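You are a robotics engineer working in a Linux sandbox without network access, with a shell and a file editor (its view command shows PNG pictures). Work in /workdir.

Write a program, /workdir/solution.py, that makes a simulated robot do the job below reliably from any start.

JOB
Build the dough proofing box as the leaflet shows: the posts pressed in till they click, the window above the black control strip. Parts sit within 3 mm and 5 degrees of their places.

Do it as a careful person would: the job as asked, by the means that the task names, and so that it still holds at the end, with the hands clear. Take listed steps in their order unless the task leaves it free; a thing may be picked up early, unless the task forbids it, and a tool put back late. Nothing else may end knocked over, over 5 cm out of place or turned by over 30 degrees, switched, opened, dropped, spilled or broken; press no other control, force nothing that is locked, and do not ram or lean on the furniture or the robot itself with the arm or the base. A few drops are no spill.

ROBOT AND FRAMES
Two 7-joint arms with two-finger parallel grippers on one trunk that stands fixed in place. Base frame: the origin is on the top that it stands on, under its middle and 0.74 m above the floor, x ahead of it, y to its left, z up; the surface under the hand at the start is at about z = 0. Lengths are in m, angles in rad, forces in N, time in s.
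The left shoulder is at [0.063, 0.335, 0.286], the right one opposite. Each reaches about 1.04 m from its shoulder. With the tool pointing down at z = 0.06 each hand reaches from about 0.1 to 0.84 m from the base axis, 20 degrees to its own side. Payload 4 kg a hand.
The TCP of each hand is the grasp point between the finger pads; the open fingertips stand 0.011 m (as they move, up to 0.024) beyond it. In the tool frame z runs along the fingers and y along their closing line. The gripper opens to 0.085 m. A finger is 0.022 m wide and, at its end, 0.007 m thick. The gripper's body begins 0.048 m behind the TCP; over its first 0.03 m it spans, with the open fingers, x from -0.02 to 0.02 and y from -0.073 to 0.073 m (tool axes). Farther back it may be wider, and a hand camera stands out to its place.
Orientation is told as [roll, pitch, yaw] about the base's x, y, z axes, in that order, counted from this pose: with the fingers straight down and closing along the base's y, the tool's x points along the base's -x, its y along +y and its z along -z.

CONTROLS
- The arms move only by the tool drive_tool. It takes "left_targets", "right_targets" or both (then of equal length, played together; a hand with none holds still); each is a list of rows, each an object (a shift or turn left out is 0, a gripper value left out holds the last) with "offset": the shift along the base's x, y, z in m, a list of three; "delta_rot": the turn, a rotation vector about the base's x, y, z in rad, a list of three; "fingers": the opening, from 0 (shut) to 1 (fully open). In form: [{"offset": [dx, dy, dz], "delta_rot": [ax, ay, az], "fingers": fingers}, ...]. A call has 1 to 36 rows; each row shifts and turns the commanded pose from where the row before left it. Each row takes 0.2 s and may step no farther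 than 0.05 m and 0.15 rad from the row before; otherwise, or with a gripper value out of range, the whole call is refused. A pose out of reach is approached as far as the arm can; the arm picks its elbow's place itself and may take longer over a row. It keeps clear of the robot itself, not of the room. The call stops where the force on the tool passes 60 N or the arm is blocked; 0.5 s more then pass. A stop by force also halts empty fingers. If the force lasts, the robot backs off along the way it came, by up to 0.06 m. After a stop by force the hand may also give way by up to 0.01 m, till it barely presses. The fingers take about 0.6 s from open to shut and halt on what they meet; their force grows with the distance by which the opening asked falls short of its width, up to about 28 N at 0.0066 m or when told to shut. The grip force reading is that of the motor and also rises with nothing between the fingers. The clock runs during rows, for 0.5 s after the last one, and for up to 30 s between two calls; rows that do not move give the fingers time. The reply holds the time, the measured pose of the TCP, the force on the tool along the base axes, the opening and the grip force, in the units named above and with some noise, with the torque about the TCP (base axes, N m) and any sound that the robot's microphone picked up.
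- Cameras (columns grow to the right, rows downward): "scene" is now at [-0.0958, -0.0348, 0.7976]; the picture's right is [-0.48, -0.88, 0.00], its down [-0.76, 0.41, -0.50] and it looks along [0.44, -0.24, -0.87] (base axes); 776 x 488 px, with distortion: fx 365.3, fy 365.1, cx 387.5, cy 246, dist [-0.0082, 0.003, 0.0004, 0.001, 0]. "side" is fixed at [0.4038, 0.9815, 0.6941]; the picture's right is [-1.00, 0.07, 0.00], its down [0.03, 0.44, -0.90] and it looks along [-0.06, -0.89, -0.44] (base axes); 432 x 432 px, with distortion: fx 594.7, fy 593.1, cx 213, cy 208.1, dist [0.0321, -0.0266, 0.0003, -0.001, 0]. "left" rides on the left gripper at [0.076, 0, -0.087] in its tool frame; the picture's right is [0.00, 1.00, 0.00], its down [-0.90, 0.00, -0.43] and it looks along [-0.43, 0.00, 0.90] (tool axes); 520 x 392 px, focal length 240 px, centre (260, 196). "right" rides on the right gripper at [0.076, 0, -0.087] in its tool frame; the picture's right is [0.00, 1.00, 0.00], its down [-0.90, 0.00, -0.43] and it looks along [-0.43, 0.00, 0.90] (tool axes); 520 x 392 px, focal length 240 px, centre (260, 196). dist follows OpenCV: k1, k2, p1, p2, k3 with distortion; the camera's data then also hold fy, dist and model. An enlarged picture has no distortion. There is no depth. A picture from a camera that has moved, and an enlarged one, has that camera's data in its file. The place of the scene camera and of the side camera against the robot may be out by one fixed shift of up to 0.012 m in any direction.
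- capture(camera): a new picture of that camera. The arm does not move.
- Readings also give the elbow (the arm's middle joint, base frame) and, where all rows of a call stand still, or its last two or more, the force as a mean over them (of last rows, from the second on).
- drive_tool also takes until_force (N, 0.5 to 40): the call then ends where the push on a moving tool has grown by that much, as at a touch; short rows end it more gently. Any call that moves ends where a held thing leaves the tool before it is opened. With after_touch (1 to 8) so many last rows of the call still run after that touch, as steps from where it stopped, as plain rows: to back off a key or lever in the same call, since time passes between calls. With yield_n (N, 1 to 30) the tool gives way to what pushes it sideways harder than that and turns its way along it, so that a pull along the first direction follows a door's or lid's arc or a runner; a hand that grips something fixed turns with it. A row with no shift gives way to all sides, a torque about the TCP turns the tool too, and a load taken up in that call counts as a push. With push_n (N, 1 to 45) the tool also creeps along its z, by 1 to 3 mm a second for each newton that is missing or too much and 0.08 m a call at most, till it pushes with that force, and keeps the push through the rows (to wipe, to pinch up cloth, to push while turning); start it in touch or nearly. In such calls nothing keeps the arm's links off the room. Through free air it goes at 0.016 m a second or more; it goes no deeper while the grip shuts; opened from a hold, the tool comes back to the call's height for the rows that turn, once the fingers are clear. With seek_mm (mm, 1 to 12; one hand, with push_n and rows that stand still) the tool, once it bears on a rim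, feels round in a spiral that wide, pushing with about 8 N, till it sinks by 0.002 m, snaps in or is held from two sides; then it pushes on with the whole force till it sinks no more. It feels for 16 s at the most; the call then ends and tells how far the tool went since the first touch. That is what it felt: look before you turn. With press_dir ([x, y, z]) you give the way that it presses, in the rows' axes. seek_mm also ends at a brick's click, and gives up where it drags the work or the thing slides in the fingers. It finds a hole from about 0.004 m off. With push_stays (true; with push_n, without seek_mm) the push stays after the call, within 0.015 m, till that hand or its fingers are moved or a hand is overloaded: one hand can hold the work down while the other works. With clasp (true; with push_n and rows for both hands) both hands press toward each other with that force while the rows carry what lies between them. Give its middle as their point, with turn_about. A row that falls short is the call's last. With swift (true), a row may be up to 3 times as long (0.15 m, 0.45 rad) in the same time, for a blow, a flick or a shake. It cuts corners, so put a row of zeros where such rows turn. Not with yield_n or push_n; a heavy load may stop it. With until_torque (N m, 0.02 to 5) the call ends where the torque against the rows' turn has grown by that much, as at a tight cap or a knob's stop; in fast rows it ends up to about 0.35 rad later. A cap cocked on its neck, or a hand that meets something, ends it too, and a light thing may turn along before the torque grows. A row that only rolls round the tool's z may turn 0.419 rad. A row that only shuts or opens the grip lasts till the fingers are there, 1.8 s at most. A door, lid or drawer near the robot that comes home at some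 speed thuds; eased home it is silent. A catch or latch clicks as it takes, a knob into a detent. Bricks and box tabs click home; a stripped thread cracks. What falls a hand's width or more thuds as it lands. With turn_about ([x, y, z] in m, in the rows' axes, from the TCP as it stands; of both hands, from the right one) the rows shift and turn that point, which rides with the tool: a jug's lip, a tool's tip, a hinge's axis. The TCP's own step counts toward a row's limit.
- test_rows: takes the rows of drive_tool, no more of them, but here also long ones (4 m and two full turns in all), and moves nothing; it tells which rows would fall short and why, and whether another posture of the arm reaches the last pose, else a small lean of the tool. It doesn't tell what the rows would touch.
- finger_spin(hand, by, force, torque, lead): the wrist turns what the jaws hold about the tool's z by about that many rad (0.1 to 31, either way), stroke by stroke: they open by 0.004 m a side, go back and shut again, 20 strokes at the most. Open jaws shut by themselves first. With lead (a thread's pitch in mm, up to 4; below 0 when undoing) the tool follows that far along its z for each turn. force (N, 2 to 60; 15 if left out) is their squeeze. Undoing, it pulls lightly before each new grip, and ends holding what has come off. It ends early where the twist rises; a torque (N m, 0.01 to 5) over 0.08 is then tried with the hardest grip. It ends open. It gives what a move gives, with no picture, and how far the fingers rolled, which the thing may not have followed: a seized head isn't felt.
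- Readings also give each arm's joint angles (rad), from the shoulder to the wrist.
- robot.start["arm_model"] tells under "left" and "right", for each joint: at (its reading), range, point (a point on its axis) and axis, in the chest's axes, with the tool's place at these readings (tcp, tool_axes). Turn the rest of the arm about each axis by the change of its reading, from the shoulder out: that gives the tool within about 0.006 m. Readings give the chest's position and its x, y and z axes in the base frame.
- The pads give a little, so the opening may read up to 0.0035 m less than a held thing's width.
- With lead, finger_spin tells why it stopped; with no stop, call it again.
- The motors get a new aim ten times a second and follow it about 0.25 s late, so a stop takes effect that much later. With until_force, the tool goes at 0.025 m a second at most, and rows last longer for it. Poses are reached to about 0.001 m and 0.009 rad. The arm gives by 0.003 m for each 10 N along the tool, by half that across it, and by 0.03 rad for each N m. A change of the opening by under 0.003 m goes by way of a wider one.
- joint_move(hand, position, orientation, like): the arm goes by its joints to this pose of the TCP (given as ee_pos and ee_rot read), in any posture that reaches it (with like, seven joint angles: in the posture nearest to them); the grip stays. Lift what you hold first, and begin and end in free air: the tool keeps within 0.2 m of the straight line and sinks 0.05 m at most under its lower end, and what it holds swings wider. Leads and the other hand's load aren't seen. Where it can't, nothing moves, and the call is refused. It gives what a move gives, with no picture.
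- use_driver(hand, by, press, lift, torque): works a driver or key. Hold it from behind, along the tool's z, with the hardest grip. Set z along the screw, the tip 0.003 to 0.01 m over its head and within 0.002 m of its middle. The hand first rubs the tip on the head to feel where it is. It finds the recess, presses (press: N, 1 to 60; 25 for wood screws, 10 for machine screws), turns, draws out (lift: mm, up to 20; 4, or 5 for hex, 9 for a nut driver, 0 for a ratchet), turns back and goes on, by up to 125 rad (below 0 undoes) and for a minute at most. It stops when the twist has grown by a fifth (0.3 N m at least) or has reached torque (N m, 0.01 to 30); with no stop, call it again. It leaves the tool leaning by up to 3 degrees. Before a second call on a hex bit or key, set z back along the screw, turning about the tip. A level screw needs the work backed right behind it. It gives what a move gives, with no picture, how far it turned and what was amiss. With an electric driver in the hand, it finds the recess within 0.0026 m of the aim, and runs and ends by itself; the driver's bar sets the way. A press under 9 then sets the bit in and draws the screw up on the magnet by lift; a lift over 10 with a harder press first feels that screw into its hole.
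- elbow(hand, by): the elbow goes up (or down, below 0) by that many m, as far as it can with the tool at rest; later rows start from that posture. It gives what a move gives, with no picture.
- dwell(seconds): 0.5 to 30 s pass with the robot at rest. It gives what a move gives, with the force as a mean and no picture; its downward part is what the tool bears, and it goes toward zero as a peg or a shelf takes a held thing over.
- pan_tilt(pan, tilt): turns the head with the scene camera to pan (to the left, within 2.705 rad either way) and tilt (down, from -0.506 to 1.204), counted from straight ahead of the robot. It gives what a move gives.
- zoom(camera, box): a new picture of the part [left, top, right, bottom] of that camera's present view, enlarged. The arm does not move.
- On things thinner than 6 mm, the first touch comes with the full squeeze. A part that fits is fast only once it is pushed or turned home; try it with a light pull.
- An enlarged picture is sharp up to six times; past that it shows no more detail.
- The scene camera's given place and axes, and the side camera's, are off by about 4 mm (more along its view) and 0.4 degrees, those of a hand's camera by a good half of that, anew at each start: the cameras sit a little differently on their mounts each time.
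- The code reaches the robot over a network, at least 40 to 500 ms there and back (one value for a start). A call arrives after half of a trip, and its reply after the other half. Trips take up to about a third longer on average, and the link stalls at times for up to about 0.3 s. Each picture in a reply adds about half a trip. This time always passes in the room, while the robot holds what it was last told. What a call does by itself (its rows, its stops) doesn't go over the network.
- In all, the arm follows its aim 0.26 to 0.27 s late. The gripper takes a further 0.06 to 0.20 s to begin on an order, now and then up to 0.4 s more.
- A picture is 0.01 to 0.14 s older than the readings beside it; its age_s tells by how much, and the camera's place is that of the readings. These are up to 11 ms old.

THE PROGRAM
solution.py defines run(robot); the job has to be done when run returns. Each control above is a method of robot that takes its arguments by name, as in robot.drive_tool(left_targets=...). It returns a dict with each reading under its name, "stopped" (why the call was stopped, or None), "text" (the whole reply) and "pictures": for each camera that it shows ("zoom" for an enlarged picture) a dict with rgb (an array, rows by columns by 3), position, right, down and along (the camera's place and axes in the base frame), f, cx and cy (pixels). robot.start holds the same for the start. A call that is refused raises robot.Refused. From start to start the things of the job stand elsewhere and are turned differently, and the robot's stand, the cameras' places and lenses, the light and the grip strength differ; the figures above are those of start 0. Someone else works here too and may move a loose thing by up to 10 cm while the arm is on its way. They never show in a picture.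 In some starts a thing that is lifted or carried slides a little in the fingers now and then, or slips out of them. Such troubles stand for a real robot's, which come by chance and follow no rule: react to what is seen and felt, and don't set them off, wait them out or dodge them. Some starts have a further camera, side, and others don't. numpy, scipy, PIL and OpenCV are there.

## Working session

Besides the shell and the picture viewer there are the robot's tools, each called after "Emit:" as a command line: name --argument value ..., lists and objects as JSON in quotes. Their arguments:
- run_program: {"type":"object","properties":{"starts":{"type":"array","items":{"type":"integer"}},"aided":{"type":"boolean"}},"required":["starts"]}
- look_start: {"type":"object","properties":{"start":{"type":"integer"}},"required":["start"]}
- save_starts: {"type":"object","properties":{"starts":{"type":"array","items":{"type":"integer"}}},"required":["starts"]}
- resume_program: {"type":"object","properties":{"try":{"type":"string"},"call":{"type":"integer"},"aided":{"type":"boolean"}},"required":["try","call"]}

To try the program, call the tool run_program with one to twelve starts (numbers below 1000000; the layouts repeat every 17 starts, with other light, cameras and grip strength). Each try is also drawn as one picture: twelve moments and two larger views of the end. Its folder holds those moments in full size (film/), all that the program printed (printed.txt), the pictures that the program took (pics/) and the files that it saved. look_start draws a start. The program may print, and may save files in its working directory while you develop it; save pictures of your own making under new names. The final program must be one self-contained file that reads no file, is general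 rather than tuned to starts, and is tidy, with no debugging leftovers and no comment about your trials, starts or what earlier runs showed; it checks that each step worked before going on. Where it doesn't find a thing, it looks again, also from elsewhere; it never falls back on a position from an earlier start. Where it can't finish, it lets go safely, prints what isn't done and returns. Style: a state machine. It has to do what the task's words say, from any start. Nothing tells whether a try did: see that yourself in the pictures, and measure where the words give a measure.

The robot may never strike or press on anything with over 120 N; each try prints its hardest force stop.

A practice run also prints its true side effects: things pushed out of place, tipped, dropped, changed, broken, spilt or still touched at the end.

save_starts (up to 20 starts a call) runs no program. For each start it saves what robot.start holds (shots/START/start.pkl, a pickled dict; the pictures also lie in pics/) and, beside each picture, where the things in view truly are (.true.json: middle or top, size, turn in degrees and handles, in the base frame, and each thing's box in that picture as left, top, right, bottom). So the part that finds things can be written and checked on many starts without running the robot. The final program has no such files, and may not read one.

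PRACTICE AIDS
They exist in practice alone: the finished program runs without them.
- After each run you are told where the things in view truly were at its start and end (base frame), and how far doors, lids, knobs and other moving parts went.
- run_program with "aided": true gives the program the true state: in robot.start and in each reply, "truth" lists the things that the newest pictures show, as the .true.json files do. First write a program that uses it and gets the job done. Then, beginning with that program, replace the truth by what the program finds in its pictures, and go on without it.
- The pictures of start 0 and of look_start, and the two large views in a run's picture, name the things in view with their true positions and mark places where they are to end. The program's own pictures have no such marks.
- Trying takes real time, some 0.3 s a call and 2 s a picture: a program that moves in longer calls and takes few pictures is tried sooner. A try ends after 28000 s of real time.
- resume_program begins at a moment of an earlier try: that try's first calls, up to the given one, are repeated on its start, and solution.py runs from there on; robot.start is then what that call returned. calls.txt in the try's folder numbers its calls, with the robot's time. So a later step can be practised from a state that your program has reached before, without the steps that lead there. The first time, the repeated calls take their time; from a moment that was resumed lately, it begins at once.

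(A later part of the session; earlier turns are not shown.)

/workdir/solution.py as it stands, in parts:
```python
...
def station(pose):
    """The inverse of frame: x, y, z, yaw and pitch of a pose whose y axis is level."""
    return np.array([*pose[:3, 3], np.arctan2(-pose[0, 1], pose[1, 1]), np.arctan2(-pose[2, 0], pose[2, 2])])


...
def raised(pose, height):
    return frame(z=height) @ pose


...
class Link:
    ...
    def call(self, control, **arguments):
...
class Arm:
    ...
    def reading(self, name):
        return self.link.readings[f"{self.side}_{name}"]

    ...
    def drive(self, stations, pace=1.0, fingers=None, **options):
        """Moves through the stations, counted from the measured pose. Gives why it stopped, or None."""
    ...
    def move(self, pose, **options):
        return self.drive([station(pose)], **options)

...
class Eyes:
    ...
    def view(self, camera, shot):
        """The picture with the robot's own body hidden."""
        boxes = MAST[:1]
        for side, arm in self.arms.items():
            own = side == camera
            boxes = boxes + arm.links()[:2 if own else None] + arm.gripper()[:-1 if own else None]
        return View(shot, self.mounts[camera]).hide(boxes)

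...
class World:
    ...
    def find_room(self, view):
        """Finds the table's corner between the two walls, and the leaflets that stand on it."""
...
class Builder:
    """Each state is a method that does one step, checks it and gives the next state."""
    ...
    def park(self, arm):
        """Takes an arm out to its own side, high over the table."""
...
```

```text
1402 solution.py
   !! miss 0.000 room 0.008 carry post 4 [ 1.302  0.998 -0.01   0.544 -0.235  1.778 -0.952]
   !! miss 0.000 room 0.008 align post 4 [ 1.302  1.01  -0.01   0.692 -0.23   1.623 -0.914]
   !! miss 0.000 room 0.008 align post 4 [ 1.302  1.012 -0.01   0.703 -0.23   1.61  -0.911]
   !! miss 0.000 room 0.008 seat post 4 [ 1.302  1.02  -0.01   0.728 -0.229  1.578 -0.904]
   !! miss 0.000 room 0.008 seat post 4 [ 1.301  1.032 -0.01   0.76  -0.229  1.535 -0.894]
   !! miss 0.000 room 0.008 release post 4 [ 1.301  1.032 -0.01   0.76  -0.229  1.535 -0.894]
   !! miss 0.000 room 0.006 release post 4 [ 1.303  1.011 -0.01   0.42  -0.241  1.885 -0.98 ]
   !! miss 0.000 room 0.008 approach back panel [ 0.639  0.335 -0.246  1.683 -0.054  1.054  1.042]
   !! miss 0.000 room -0.003 carry back panel [ 1.404  0.902  0.179  0.557 -0.022  1.599 -0.916]
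   !! miss 0.000 room -0.002 align back panel [ 1.406  0.899  0.179  0.59  -0.021  1.569 -0.917]
   !! miss 0.000 room -0.001 align back panel [ 1.408  0.897  0.179  0.609 -0.02   1.552 -0.918]
   !! miss 0.000 room -0.001 seat back panel [ 1.411  0.895  0.178  0.655 -0.019  1.508 -0.92 ]
   !! miss 0.000 room 0.000 seat back panel [ 1.417  0.899  0.177  0.757 -0.018  1.403 -0.926]
   !! miss 0.000 room 0.004 seat back panel [ 1.421  0.914  0.175  0.837 -0.019  1.309 -0.932]
   !! miss 0.000 room 0.008 seat back panel [ 1.424  0.938  0.174  0.9   -0.02   1.223 -0.937]
   !! miss 0.000 room -0.002 release back panel [ 1.407  0.898  0.179  0.594 -0.021  1.566 -0.918]
0  pa:r2.9(0,0.30) ra:r2.1(-20,0.15) po:r0.0 po:r0.1 po:r0.5 po:l7.4(0,0.30) ba:l1.1(0,-0.15) TROUBLE the left arm has no clear way in choose side panel 1 sim 208 cpu 4
   !! miss 0.001 room -0.036 carry back panel [-1.33  -0.728 -1.754  1.439 -0.714  1.549  0.461]
   !! miss 0.000 room -0.039 align back panel [-1.329 -0.736 -1.759  1.457 -0.721  1.531  0.468]
   !! miss 0.000 room -0.040 align back panel [-1.329 -0.741 -1.762  1.468 -0.726  1.519  0.473]
   !! miss 0.000 room -0.045 seat back panel [-1.329 -0.755 -1.77   1.495 -0.739  1.49   0.486]
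   !! miss 0.000 room -0.056 seat back panel [-1.332 -0.793 -1.797  1.562 -0.779  1.417  0.52 ]
   !! miss 0.000 room -0.059 seat back panel [-1.341 -0.834 -1.829  1.62  -0.824  1.347  0.556]
   !! miss 0.000 room -0.059 seat back panel [-1.354 -0.878 -1.867  1.669 -0.875  1.281  0.593]
   !! miss 0.000 room -0.060 seat back panel [-1.358 -0.891 -1.878  1.681 -0.891  1.262  0.604]
   !! miss 0.000 room -0.060 release back panel [-1.358 -0.891 -1.878  1.681 -0.891  1.262  0.604]
   !! miss 0.000 room -0.059 release back panel [-1.33  -0.737 -1.761  1.459 -0.721  1.528  0.469]
1  pa:r1.3 ra:r0.2 po:r0.1 po:r1.7 po:l0.8 po:l0.1 ba:l0.1 TROUBLE the left arm has no clear way in choose side panel 1 sim 202 cpu 3
2  pa:r1.9(0,0.15) ra:r0.1 po:l0.9 po:l0.2 po:l1.2 po:l4.3(0,0.30) ba:l0.2 si:l0.3 si:l2.5(0,0.30) wi:l2.5 li:l0.1 sim 342 cpu 4
3  pa:r0.9 ra:r0.4 po:l0.9 po:l0.2 po:l0.2 po:l0.2 ba:l0.2 si:l0.1 si:l0.1 TROUBLE the right arm has no clear way in approach window sim 282 cpu 3
   !! miss 0.006 room 0.107 carry back panel [ 2.436  0.024  2.706  1.99  -0.011  1.173  1.443]
   !! miss 0.003 room 0.092 approach side panel 2 [ 3.032  0.268  2.175  2.182 -0.244  1.126  0.977]
   !! miss 0.004 room 0.070 approach side panel 2 [ 2.376  0.139  1.35   2.364 -0.199  0.756  0.828]
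4  pa:r4.2(0,0.30) ra:r2.9(0,0.30) po:r0.1 po:r0.1 po:r1.6 po:r2.7(0,0.30) ba:r0.2 si:r0.1 si:r2.1 wi:l1.8(0,-0.15) TROUBLE the left arm has no clear way in choose lid sim 308 cpu 5
   !! miss 0.003 room 0.062 carry post 1 [ 1.316  0.851  1.392  1.46  -0.835  1.511  0.543]
5  pa:r1.1 ra:r0.5 po:l0.9 po:l0.2 po:l0.2 po:l0.2 TROUBLE the left arm has no clear way in carry post 4 sim 169 cpu 3
   !! miss 0.000 room -0.018 approach pan [ 1.823 -0.586  2.288  2.471  1.062  0.498  1.592]
   !! miss 0.000 room -0.018 approach pan [ 1.823 -0.586  2.288  2.471  1.062  0.498  1.592]
   !! miss 0.000 room -0.026 grip pan [ 1.963 -0.65   2.481  2.491  1.302  0.395  1.386]
   !! miss 0.000 room -0.026 grip pan [ 1.963 -0.65   2.481  2.491  1.302  0.395  1.386]
   !! miss 0.000 room -0.025 grip pan [ 1.806 -0.572  2.266  2.467  1.021  0.509  1.629]
   !! miss 0.000 room -0.008 carry pan [ 0.897  0.4   -0.247  1.998  0.138  0.76  -1.226]
6  pa:r3.2 ra:r0.2 po:r0.1 po:l0.9 po:l0.4 TROUBLE the left arm has no clear way in carry post 3 sim 136 cpu 2
7  pa:r2.9(0,0.30) ra:r0.2 po:l1.6 po:l0.2 po:l1.1 po:l2.8 ba:l0.1 si:l0.4 si:l3.4 TROUBLE the right arm has no clear way in approach window sim 302 cpu 3
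   !! miss 0.005 room 0.165 choose side panel 1 [-2.13   0.936 -2.111  1.597  0.852  1.98  -1.104]
   !! miss 0.000 room 0.005 seat side panel 2 [ 0.631  0.476 -0.964  2.137  0.553  0.799 -0.515]
   !! miss 0.000 room 0.005 release side panel 2 [ 0.631  0.476 -0.964  2.137  0.553  0.799 -0.515]
8  pa:r4.1 ra:r0.1 po:r0.0 po:r0.1 po:l1.2 po:l1.0 ba:l0.2 si:r0.7 si:r3.6 wi:r0.2 TROUBLE the left arm has no clear way in approach lid sim 316 cpu 5
9  pa:r0.9 ra:r0.2 po:r0.1 po:r0.0 po:r0.1 po:r0.4 ba:r0.2 si:r0.0 si:r0.0 wi:r0.2 li:r1.1 sim 319 cpu 4
10  pa:r0.8 ra:r0.0 po:r0.2 po:r0.1 po:r0.3 po:l0.8 TROUBLE the left arm has no clear way in choose back panel sim 170 cpu 3
11  pa:r1.9(0,0.15) ra:r1.2(0,0.15) po:r0.1 po:r0.1 po:l1.6 po:l0.7(0,-0.15) TROUBLE the left arm has no clear way in choose back panel sim 176 cpu 3
12  TROUBLE the right arm has no clear way in approach pan sim 13 cpu 1
   !! miss 0.000 room -0.014 approach pan [ 1.229 -0.761  2.     2.455  1.209  0.735  1.813]
   !! miss 0.000 room -0.014 approach pan [ 1.229 -0.761  2.     2.455  1.209  0.735  1.813]
   !! miss 0.000 room -0.041 grip pan [ 1.31  -0.831  2.125  2.477  1.397  0.691  1.664]
   !! miss 0.000 room -0.041 grip pan [ 1.31  -0.831  2.125  2.477  1.397  0.691  1.664]
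   !! miss 0.000 room -0.038 grip pan [ 1.217 -0.744  1.987  2.451  1.175  0.736  1.843]
   !! miss 0.000 room 0.001 carry pan [ 0.934  0.518  0.34   1.839 -0.228  0.822 -0.55 ]
13  pa:r5.7(-20,0.00) ra:r0.2 po:r0.0 po:r0.2 po:l0.9 po:l0.2 ba:l0.2 si:l0.6 si:r0.8 wi:r0.1 TROUBLE the left arm has no clear way in approach lid sim 324 cpu 3
   !! miss 0.010 room 0.096 choose side panel 2 [-2.385  0.481 -1.647  1.593  0.48   1.586 -0.564]
14  pa:r0.8 ra:r0.1 po:l0.8 po:l0.1 po:l1.3 po:l2.5 ba:l0.2 si:l0.7 si:r4.0(0,-0.45) wi:r2.4(0,-0.45) li:l0.8 sim 364 cpu 5
15  pa:r1.0 ra:r0.1 po:r0.0 po:r0.0 po:l0.9 po:l0.2 ba:l0.0 si:l0.2 si:l0.2 wi:l0.0 li:l1.4(0,-0.30) sim 329 cpu 3
   !! miss 0.003 room 0.004 approach side panel 2 [ 2.054  0.635  1.401  1.699 -0.64   1.367  1.062]
   !! miss 0.000 room -0.031 approach side panel 2 [ 1.994  0.735  1.294  1.84  -0.769  1.187  1.163]
   !! miss 0.000 room -0.031 approach side panel 2 [ 1.994  0.735  1.294  1.84  -0.769  1.187  1.163]
   !! miss 0.000 room -0.054 grip side panel 2 [ 1.949  0.804  1.214  1.901 -0.866  1.09   1.232]
   !! miss 0.000 room -0.054 grip side panel 2 [ 1.949  0.804  1.214  1.901 -0.866  1.09   1.232]
   !! miss 0.000 room -0.053 grip side panel 2 [ 1.982  0.753  1.272  1.859 -0.794  1.159  1.182]
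   !! miss 0.000 room -0.032 carry side panel 2 [ 2.09   0.205  2.207  2.06  -0.176  1.209  0.469]
   !! miss 0.000 room 0.004 grip window [ 1.901  0.615  0.887  1.944 -0.619  0.88   0.917]
   !! miss 0.000 room 0.004 grip window [ 1.901  0.615  0.887  1.944 -0.619  0.88   0.917]
   !! miss 0.000 room 0.005 grip window [ 1.944  0.557  0.943  1.902 -0.547  0.965  0.859]
16  pa:r1.4 ra:r0.6 po:r0.1 po:r0.1 po:r0.1 po:l1.2 ba:l0.0 si:l0.2 si:r0.7 wi:r0.6 li:r2.5 sim 352 cpu 5
```

```bash
cd /workdir; cat src/[1-9]_*.py > solution.py; cat >> solution.py <<'E'
import time
def run(robot):
    np.set_printoptions(precision=3,suppress=True,linewidth=200)
    b=Builder(robot); print('wall',time.strftime('%H:%M:%S'))
    def show(t,a,r): print(t,a.side,a.angles,a.reading('elbow'),station(a.pose),r['clock'],r['stopped'],[(k,v) for k,v in r.items() if k not in robot.start and 'allow' not in k and 'so far' not in k])
    b.world.find_room(b.eyes.view("scene", b.eyes.whole["scene"]))
    for a in b.arms.values():
        show('start',a,robot.start)
        a.move(raised(a.pose,0.08)); 
        for i in range(2):
            try: show('elbow',a,b.link.call('elbow',hand=a.side,by=0.2))
            except Trouble as t: print(t)
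        b.park(a); show('parked',a,b.link.readings)
        try: show('elbow',a,b.link.call('elbow',hand=a.side,by=0.2))
        except Trouble as t: print(t)
        s=station(a.pose); s[3]+=1.5; a.drive([s]); show('turned',a,b.link.readings)
        q=a.angles; q[0]-=q[2]; q[2]=0; q[4]=0
        try: show('jm',a,b.link.call('joint_move',hand=a.side,position=a.reading('ee_pos'),orientation=a.reading('ee_rot'),like=q.tolist()))
        except Trouble as t: print(t)
    print(robot.test_rows(right_targets=[{'offset':[0.1,0,0]},{'offset':[0.9,0,0]}])['text'][:900])
    print('wall',time.strftime('%H:%M:%S'))
E
```

```text
(no output)
```

Emit:
run_program --starts '[5,3,8]' --aided true

```text
start 5: the program ran to its end; ended at 36 s after 15 calls; force stops 0; side effects: none; picture: runs/008_start5/film.png
truly, at the start (base frame, m): proofer base middle [0.358, -0.016, 0.02], turned -118.0 degrees; water pan middle [0.37, -0.513, 0.008], turned -78.0 degrees; slatted rack middle [0.617, -0.327, 0.015], turned -155.0 degrees; proofer lid middle [0.335, -0.316, 0.019], turned 16.0 degrees; clear window panel middle [0.287, 0.286, 0.065], turned -90.0 degrees; short side panel middle [0.329, 0.285, 0.065], turned -90.0 degrees; short side panel middle [0.371, 0.285, 0.065], turned -90.0 degrees; long back panel middle [0.413, 0.285, 0.065], turned -90.0 degrees; corner post middle [0.491, 0.389, 0.076], turned -94.0 degrees; corner post middle [0.487, 0.335, 0.076], turned -94.0 degrees; corner post middle [0.483, 0.28, 0.076], turned -94.0 degrees; corner post middle [0.479, 0.225, 0.076], turned -94.0 degrees; spindle middle [0.479, 0.545, 0.085], turned -90.0 degrees; leaflet middle [0.642, -0.012, 0.133], turned -90.0 degrees; post stand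 middle [0.485, 0.307, 0.013], turned -94.0 degrees; crank knob middle [0.469, 0.45, 0.021], turned 90.0 degrees
truly, at the end (base frame, m): proofer base middle [0.358, -0.016, 0.02], turned -118.0 degrees; water pan middle [0.37, -0.513, 0.008], turned -78.0 degrees; slatted rack middle [0.617, -0.327, 0.015], turned -155.0 degrees; proofer lid middle [0.335, -0.316, 0.019], turned 16.0 degrees; clear window panel middle [0.287, 0.286, 0.065], turned -90.0 degrees; short side panel middle [0.329, 0.285, 0.065], turned -90.0 degrees; short side panel middle [0.371, 0.285, 0.065], turned -90.0 degrees; long back panel middle [0.413, 0.285, 0.065], turned -90.0 degrees; corner post middle [0.491, 0.389, 0.076], turned -94.0 degrees; corner post middle [0.487, 0.335, 0.076], turned -94.0 degrees; corner post middle [0.483, 0.28, 0.076], turned -94.0 degrees; corner post middle [0.479, 0.225, 0.076], turned -94.0 degrees; cone burr middle [0.269, 0.63, 0.012], turned -90.0 degrees; grind spacer middle [0.269, 0.705, 0.005], turned -90.0 degrees; ring burr middle [0.279, 0.54, 0.01], turned -90.0 degrees; bearing bush middle [0.359, 0.685, 0.016], turned -90.0 degrees
 09:00:57
start left [ 0.637  0.534  1.159  1.489 -0.49   1.436 -2.606] [0.2411, 0.2069, 0.6455] [0.513 0.361 0.291 3.142 0.002] 0.0 None []
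elbow left [ 0.246  0.351  0.487  1.253 -0.161  1.573 -2.927] [0.2075, 0.3018, 0.6779] [0.514 0.361 0.371 3.142 0.002] 4.0 None [('left hand out of reach, approached as far as the arm can', 'row 1')]
elbow left [ 0.246  0.351  0.489  1.253 -0.162  1.573 -2.927] [0.2075, 0.3018, 0.6779] [0.514 0.361 0.371 3.142 0.002] 4.9 None [('left hand out of reach, approached as far as the arm can', 'row 1')]
parked left [-0.452  0.066  0.934  1.642 -0.058  1.463  0.089] [0.0845, 0.3517, 0.706] [0.15  0.657 0.361 1.304 0.001] 9.6 None []
elbow left [-0.452  0.065  0.934  1.642 -0.058  1.463  0.087] [0.0872, 0.3488, 0.7065] [0.15  0.657 0.361 1.304 0.001] 10.5 None [('left hand out of reach, approached as far as the arm can', 'row 1')]
turned left [-0.36   0.077  1.038  1.642 -0.065  1.463 -1.393] [0.0927, 0.3493, 0.7022] [ 0.15   0.657  0.36   2.797 -0.002] 14.1 None []
jm left [-1.236  0.068  0.075  1.62  -0.002  1.461 -1.484] [0.0638, 0.3606, 0.7072] [ 0.15   0.658  0.359  2.794 -0.002] 17.4 None []
start right [ 0.15   0.412 -0.536  1.524  0.216  1.265  2.426] [0.2244, -0.3093, 0.6739] [ 0.447 -0.109  0.27   3.142 -0.   ] 0.0 None []
elbow right [ 0.403  0.323 -0.162  1.333  0.051  1.491  2.581] [0.1842, -0.28, 0.6838] [ 0.446 -0.111  0.351 -3.14  -0.   ] 20.6 None [('right hand out of reach, approached as far as the arm can', 'row 1')]
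elbow right [ 0.401  0.323 -0.162  1.333  0.052  1.491  2.581] [0.1842, -0.28, 0.6838] [ 0.446 -0.111  0.35   3.142 -0.   ] 21.7 None [('right hand out of reach, approached as far as the arm can', 'row 1')]
parked right [-0.147 -0.122  0.353  1.794  0.042  1.463 -0.054] [0.0115, -0.3294, 0.701] [ 0.289 -0.47   0.36  -0.549 -0.   ] 28.8 None []
elbow right [-0.147 -0.12   0.354  1.792  0.042  1.463 -0.052] [0.0115, -0.3294, 0.701] [ 0.289 -0.471  0.36  -0.547 -0.   ] 29.7 None [('right hand out of reach, approached as far as the arm can', 'row 1')]
turned right [ 0.077 -0.14   0.539  1.799  0.073  1.461  1.4  ] [0.0072, -0.3426, 0.7003] [ 0.29  -0.471  0.36   0.951  0.   ] 33.3 None []
jm right [-0.407 -0.108  0.129  1.789  0.014  1.457  1.484] [0.0185, -0.3167, 0.7023] [ 0.29  -0.471  0.359  0.95  -0.   ] 35.5 None []
right hand would fall short: row 2 (row 2: joint 6 at its end (1 is at the shoulder); short by 0.619 m and 0.0 rad; no clear posture reaches the last pose from here)
wall 09:01:36

start 3: the program ran to its end; ended at 40 s after 16 calls; force stops 0; side effects: none; picture: runs/008_start3/film.png
truly, at the start (base frame, m): proofer base middle [0.313, 0.024, 0.02], turned 8.0 degrees; water pan middle [0.317, -0.481, 0.008], turned 78.0 degrees; slatted rack middle [0.568, -0.347, 0.015], turned 171.0 degrees; proofer lid middle [0.29, -0.262, 0.019], turned 33.0 degrees; clear window panel middle [0.277, 0.265, 0.065], turned -73.0 degrees; short side panel middle [0.317, 0.277, 0.065], turned -73.0 degrees; short side panel middle [0.358, 0.289, 0.065], turned -73.0 degrees; long back panel middle [0.398, 0.301, 0.065], turned -73.0 degrees; corner post middle [0.491, 0.387, 0.076], turned -92.0 degrees; corner post middle [0.489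, 0.332, 0.076], turned -92.0 degrees; corner post middle [0.488, 0.277, 0.076], turned -92.0 degrees; corner post middle [0.486, 0.222, 0.076], turned -92.0 degrees; leaflet middle [0.628, -0.034, 0.133], turned -92.0 degrees; post stand middle [0.488, 0.305, 0.013], turned -92.0 degrees; spindle middle [0.479, 0.545, 0.085], turned -90.0 degrees; crank knob middle [0.469, 0.45, 0.021], turned 90.0 degrees
truly, at the end (base frame, m): proofer base middle [0.313, 0.024, 0.02], turned 8.0 degrees; water pan middle [0.317, -0.481, 0.008], turned 78.0 degrees; slatted rack middle [0.568, -0.347, 0.015], turned 171.0 degrees; proofer lid middle [0.29, -0.262, 0.019], turned 33.0 degrees; clear window panel middle [0.277, 0.265, 0.065], turned -73.0 degrees; short side panel middle [0.317, 0.277, 0.065], turned -73.0 degrees; short side panel middle [0.358, 0.289, 0.065], turned -73.0 degrees; long back panel middle [0.398, 0.301, 0.065], turned -73.0 degrees; corner post middle [0.491, 0.387, 0.076], turned -92.0 degrees; corner post middle [0.489, 0.332, 0.076], turned -92.0 degrees; corner post middle [0.488, 0.277, 0.076], turned -92.0 degrees; corner post middle [0.486, 0.222, 0.076], turned -92.0 degrees; cone burr middle [0.269, 0.63, 0.012], turned -90.0 degrees; grind spacer middle [0.269, 0.705, 0.005], turned -90.0 degrees; ring burr middle [0.279, 0.54, 0.01], turned -90.0 degrees; bearing bush middle [0.359, 0.685, 0.016], turned -90.0 degrees
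0.602 -1.644  1.562  0.602  1.618  2.492] [0.1811, 0.5289, 0.6371] [ 0.427  0.337  0.345 -3.14   0.002] 0.0 None []
elbow left [-0.798  0.248 -1.042  1.314  0.216  1.695  2.937] [0.1222, 0.4099, 0.6948] [ 0.427  0.337  0.426 -3.14   0.002] 4.1 None [('left hand out of reach, approached as far as the arm can', 'row 1')]
elbow left [-0.6    0.185 -0.731  1.321  0.124  1.681  3.032] [0.117, 0.3796, 0.6998] [ 0.427  0.337  0.426 -3.14   0.002] 5.7 None [('left hand out of reach, approached as far as the arm can', 'row 1')]
parked left [-1.222  0.056  0.089  1.632 -0.003  1.452  0.012] [0.0616, 0.3558, 0.7075] [ 0.149  0.655  0.359  1.299 -0.002] 15.4 None []
elbow left [-1.223  0.056  0.087  1.632 -0.003  1.452  0.012] [0.0616, 0.3558, 0.7075] [ 0.149  0.655  0.359  1.299 -0.002] 16.4 None [('left hand out of reach, approached as far as the arm can', 'row 1')]
turned left [-1.133  0.056  0.182  1.635 -0.009  1.449 -1.489] [0.064, 0.3532, 0.7056] [ 0.15   0.656  0.359  2.803 -0.001] 20.1 None []
jm left [-1.133  0.056  0.182  1.634 -0.009  1.449 -1.487] [0.0644, 0.3574, 0.7064] [ 0.15   0.656  0.359  2.802 -0.001] 21.4 None []
start right [ 0.653  0.305 -0.133  1.499  0.04   1.34   2.354] [0.1631, -0.2568, 0.6878] [ 0.374 -0.037  0.306  3.142 -0.   ] 0.0 None []
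elbow right [ 0.646  0.284 -0.145  1.272  0.04   1.588  2.358] [0.1559, -0.2654, 0.6889] [ 0.374 -0.037  0.386  3.142 -0.   ] 24.2 None [('right hand out of reach, approached as far as the arm can', 'row 1')]
elbow right [ 0.646  0.284 -0.145  1.272  0.04   1.588  2.358] [0.1559, -0.2654, 0.6889] [ 0.374 -0.037  0.386  3.142 -0.   ] 25.3 None [('right hand out of reach, approached as far as the arm can', 'row 1')]
parked right [-0.031 -0.122  0.459  1.791  0.052  1.464 -0.065] [0.0119, -0.3325, 0.7057] [ 0.291 -0.472  0.36  -0.547  0.004] 32.4 None []
elbow right [-0.031 -0.124  0.459  1.791  0.052  1.464 -0.065] [0.0119, -0.3325, 0.7057] [ 0.291 -0.472  0.36  -0.547  0.004] 33.5 None [('right hand out of reach, approached as far as the arm can', 'row 1')]
turned right [ 0.129 -0.147  0.576  1.801  0.084  1.459  1.382] [0.0036, -0.3434, 0.7039] [ 0.291 -0.47   0.36   0.95   0.002] 37.2 None []
jm right [-0.379 -0.112  0.15   1.789  0.019  1.457  1.473] [0.0155, -0.3186, 0.704] [ 0.29  -0.471  0.361  0.948  0.001] 39.7 None []
right hand would fall short: row 2 (row 2: joint 6 at its end (1 is at the shoulder); short by 0.618 m and 0.0 rad; no clear posture reaches the last pose from here)
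wall 09:01:45

start 8: the program ran to its end; ended at 38 s after 16 calls; force stops 0; side effects: none; picture: runs/008_start8/film.png
truly, at the start (base frame, m): proofer base middle [0.222, -0.029, 0.02], turned -8.0 degrees; water pan middle [0.305, -0.565, 0.008], turned -7.0 degrees; slatted rack middle [0.561, -0.342, 0.015], turned 146.0 degrees; proofer lid middle [0.272, -0.334, 0.019], turned -168.0 degrees; clear window panel middle [0.213, 0.288, 0.065], turned -123.0 degrees; short side panel middle [0.248, 0.264, 0.065], turned -123.0 degrees; short side panel middle [0.283, 0.241, 0.065], turned -123.0 degrees; long back panel middle [0.318, 0.218, 0.065], turned -123.0 degrees; corner post middle [0.451, 0.305, 0.076], turned -95.0 degrees; corner post middle [0.445, 0.25, 0.076], turned -95.0 degrees; corner post middle [0.44, 0.195, 0.076], turned -95.0 degrees; corner post middle [0.435, 0.141, 0.076], turned -95.0 degrees; post stand middle [0.443, 0.223, 0.013], turned -95.0 degrees; crank knob middle [0.469, 0.45, 0.021], turned 90.0 degrees; spindle middle [0.479, 0.545, 0.085], turned -90.0 degrees; leaflet middle [0.627, 0.019, 0.133], turned -90.0 degrees
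truly, at the end (base frame, m): proofer base middle [0.222, -0.029, 0.02], turned -8.0 degrees; water pan middle [0.305, -0.565, 0.008], turned -7.0 degrees; slatted rack middle [0.561, -0.342, 0.015], turned 146.0 degrees; proofer lid middle [0.272, -0.334, 0.019], turned -168.0 degrees; clear window panel middle [0.213, 0.288, 0.065], turned -123.0 degrees; short side panel middle [0.248, 0.264, 0.065], turned -123.0 degrees; short side panel middle [0.283, 0.241, 0.065], turned -123.0 degrees; long back panel middle [0.318, 0.218, 0.065], turned -123.0 degrees; corner post middle [0.451, 0.305, 0.076], turned -95.0 degrees; corner post middle [0.445, 0.25, 0.076], turned -95.0 degrees; corner post middle [0.44, 0.195, 0.076], turned -95.0 degrees; corner post middle [0.435, 0.141, 0.076], turned -95.0 degrees; cone burr middle [0.269, 0.63, 0.012], turned -90.0 degrees; grind spacer middle [0.269, 0.705, 0.005], turned -90.0 degrees; ring burr middle [0.279, 0.54, 0.01], turned -90.0 degrees; bearing bush middle [0.359, 0.685, 0.016], turned -90.0 degrees
tart left [-0.52   0.445 -1.025  1.503  0.382  1.41   2.618] [0.2083, 0.4233, 0.6682] [ 0.474  0.265  0.31   3.142 -0.   ] 0.0 None []
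elbow left [-0.243  0.304 -0.576  1.279  0.164  1.606  2.834] [0.1756, 0.3666, 0.6869] [ 0.475  0.265  0.391  3.142 -0.   ] 3.7 None [('left hand out of reach, approached as far as the arm can', 'row 1')]
elbow left [-0.243  0.304 -0.578  1.279  0.166  1.606  2.834] [0.1756, 0.3666, 0.6869] [ 0.475  0.265  0.391  3.142 -0.   ] 4.6 None [('left hand out of reach, approached as far as the arm can', 'row 1')]
parked left [-1.023  0.059  0.305  1.63  -0.021  1.456  0.03 ] [0.0709, 0.3565, 0.7065] [0.151 0.657 0.36  1.301 0.   ] 13.9 None []
elbow left [-1.023  0.059  0.305  1.63  -0.021  1.456  0.03 ] [0.0709, 0.3565, 0.7065] [0.151 0.657 0.36  1.301 0.   ] 14.8 None [('left hand out of reach, approached as far as the arm can', 'row 1')]
turned left [-0.941  0.059  0.391  1.632 -0.024  1.456 -1.461] [0.0715, 0.3561, 0.7069] [0.151 0.657 0.36  2.796 0.002] 18.5 None []
jm left [-1.29   0.066  0.016  1.621 -0.002  1.456 -1.491] [0.0604, 0.3572, 0.7055] [0.151 0.658 0.36  2.796 0.002] 20.0 None []
start right [-0.204  0.305 -0.822  1.515  0.223  1.419  2.513] [0.1777, -0.3628, 0.6897] [ 0.426 -0.174  0.333 -3.142  0.002] 0.0 None []
elbow right [ 0.033  0.236 -0.497  1.276  0.112  1.656  2.632] [0.1553, -0.3323, 0.6978] [ 0.426 -0.174  0.414  3.142  0.002] 23.3 None [('right hand out of reach, approached as far as the arm can', 'row 1')]
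elbow right [ 0.033  0.236 -0.499  1.276  0.112  1.656  2.632] [0.1553, -0.3323, 0.6978] [ 0.426 -0.174  0.414  3.142 -0.   ] 24.2 None [('right hand out of reach, approached as far as the arm can', 'row 1')]
parked right [-0.499 -0.098  0.047  1.782  0.002  1.459 -0.003] [0.0212, -0.313, 0.7052] [ 0.292 -0.47   0.359 -0.55   0.002] 31.9 None []
elbow right [-0.499 -0.099  0.047  1.782  0.002  1.459 -0.003] [0.0212, -0.313, 0.7052] [ 0.292 -0.471  0.36  -0.55  -0.   ] 32.9 None [('right hand out of reach, approached as far as the arm can', 'row 1')]
turned right [-0.367 -0.106  0.162  1.789  0.016  1.454  1.477] [0.0175, -0.3205, 0.7038] [ 0.292 -0.47   0.359  0.952 -0.002] 36.6 None []
jm right [-0.499 -0.101  0.045  1.785  0.003  1.454  1.494] [0.0216, -0.3165, 0.7033] [ 0.292 -0.47   0.359  0.952 -0.002] 37.8 None []
right hand would fall short: row 2 (row 2: joint 6 at its end (1 is at the shoulder); short by 0.621 m and 0.0 rad; no clear posture reaches the last pose from here)
wall 09:01:42
```

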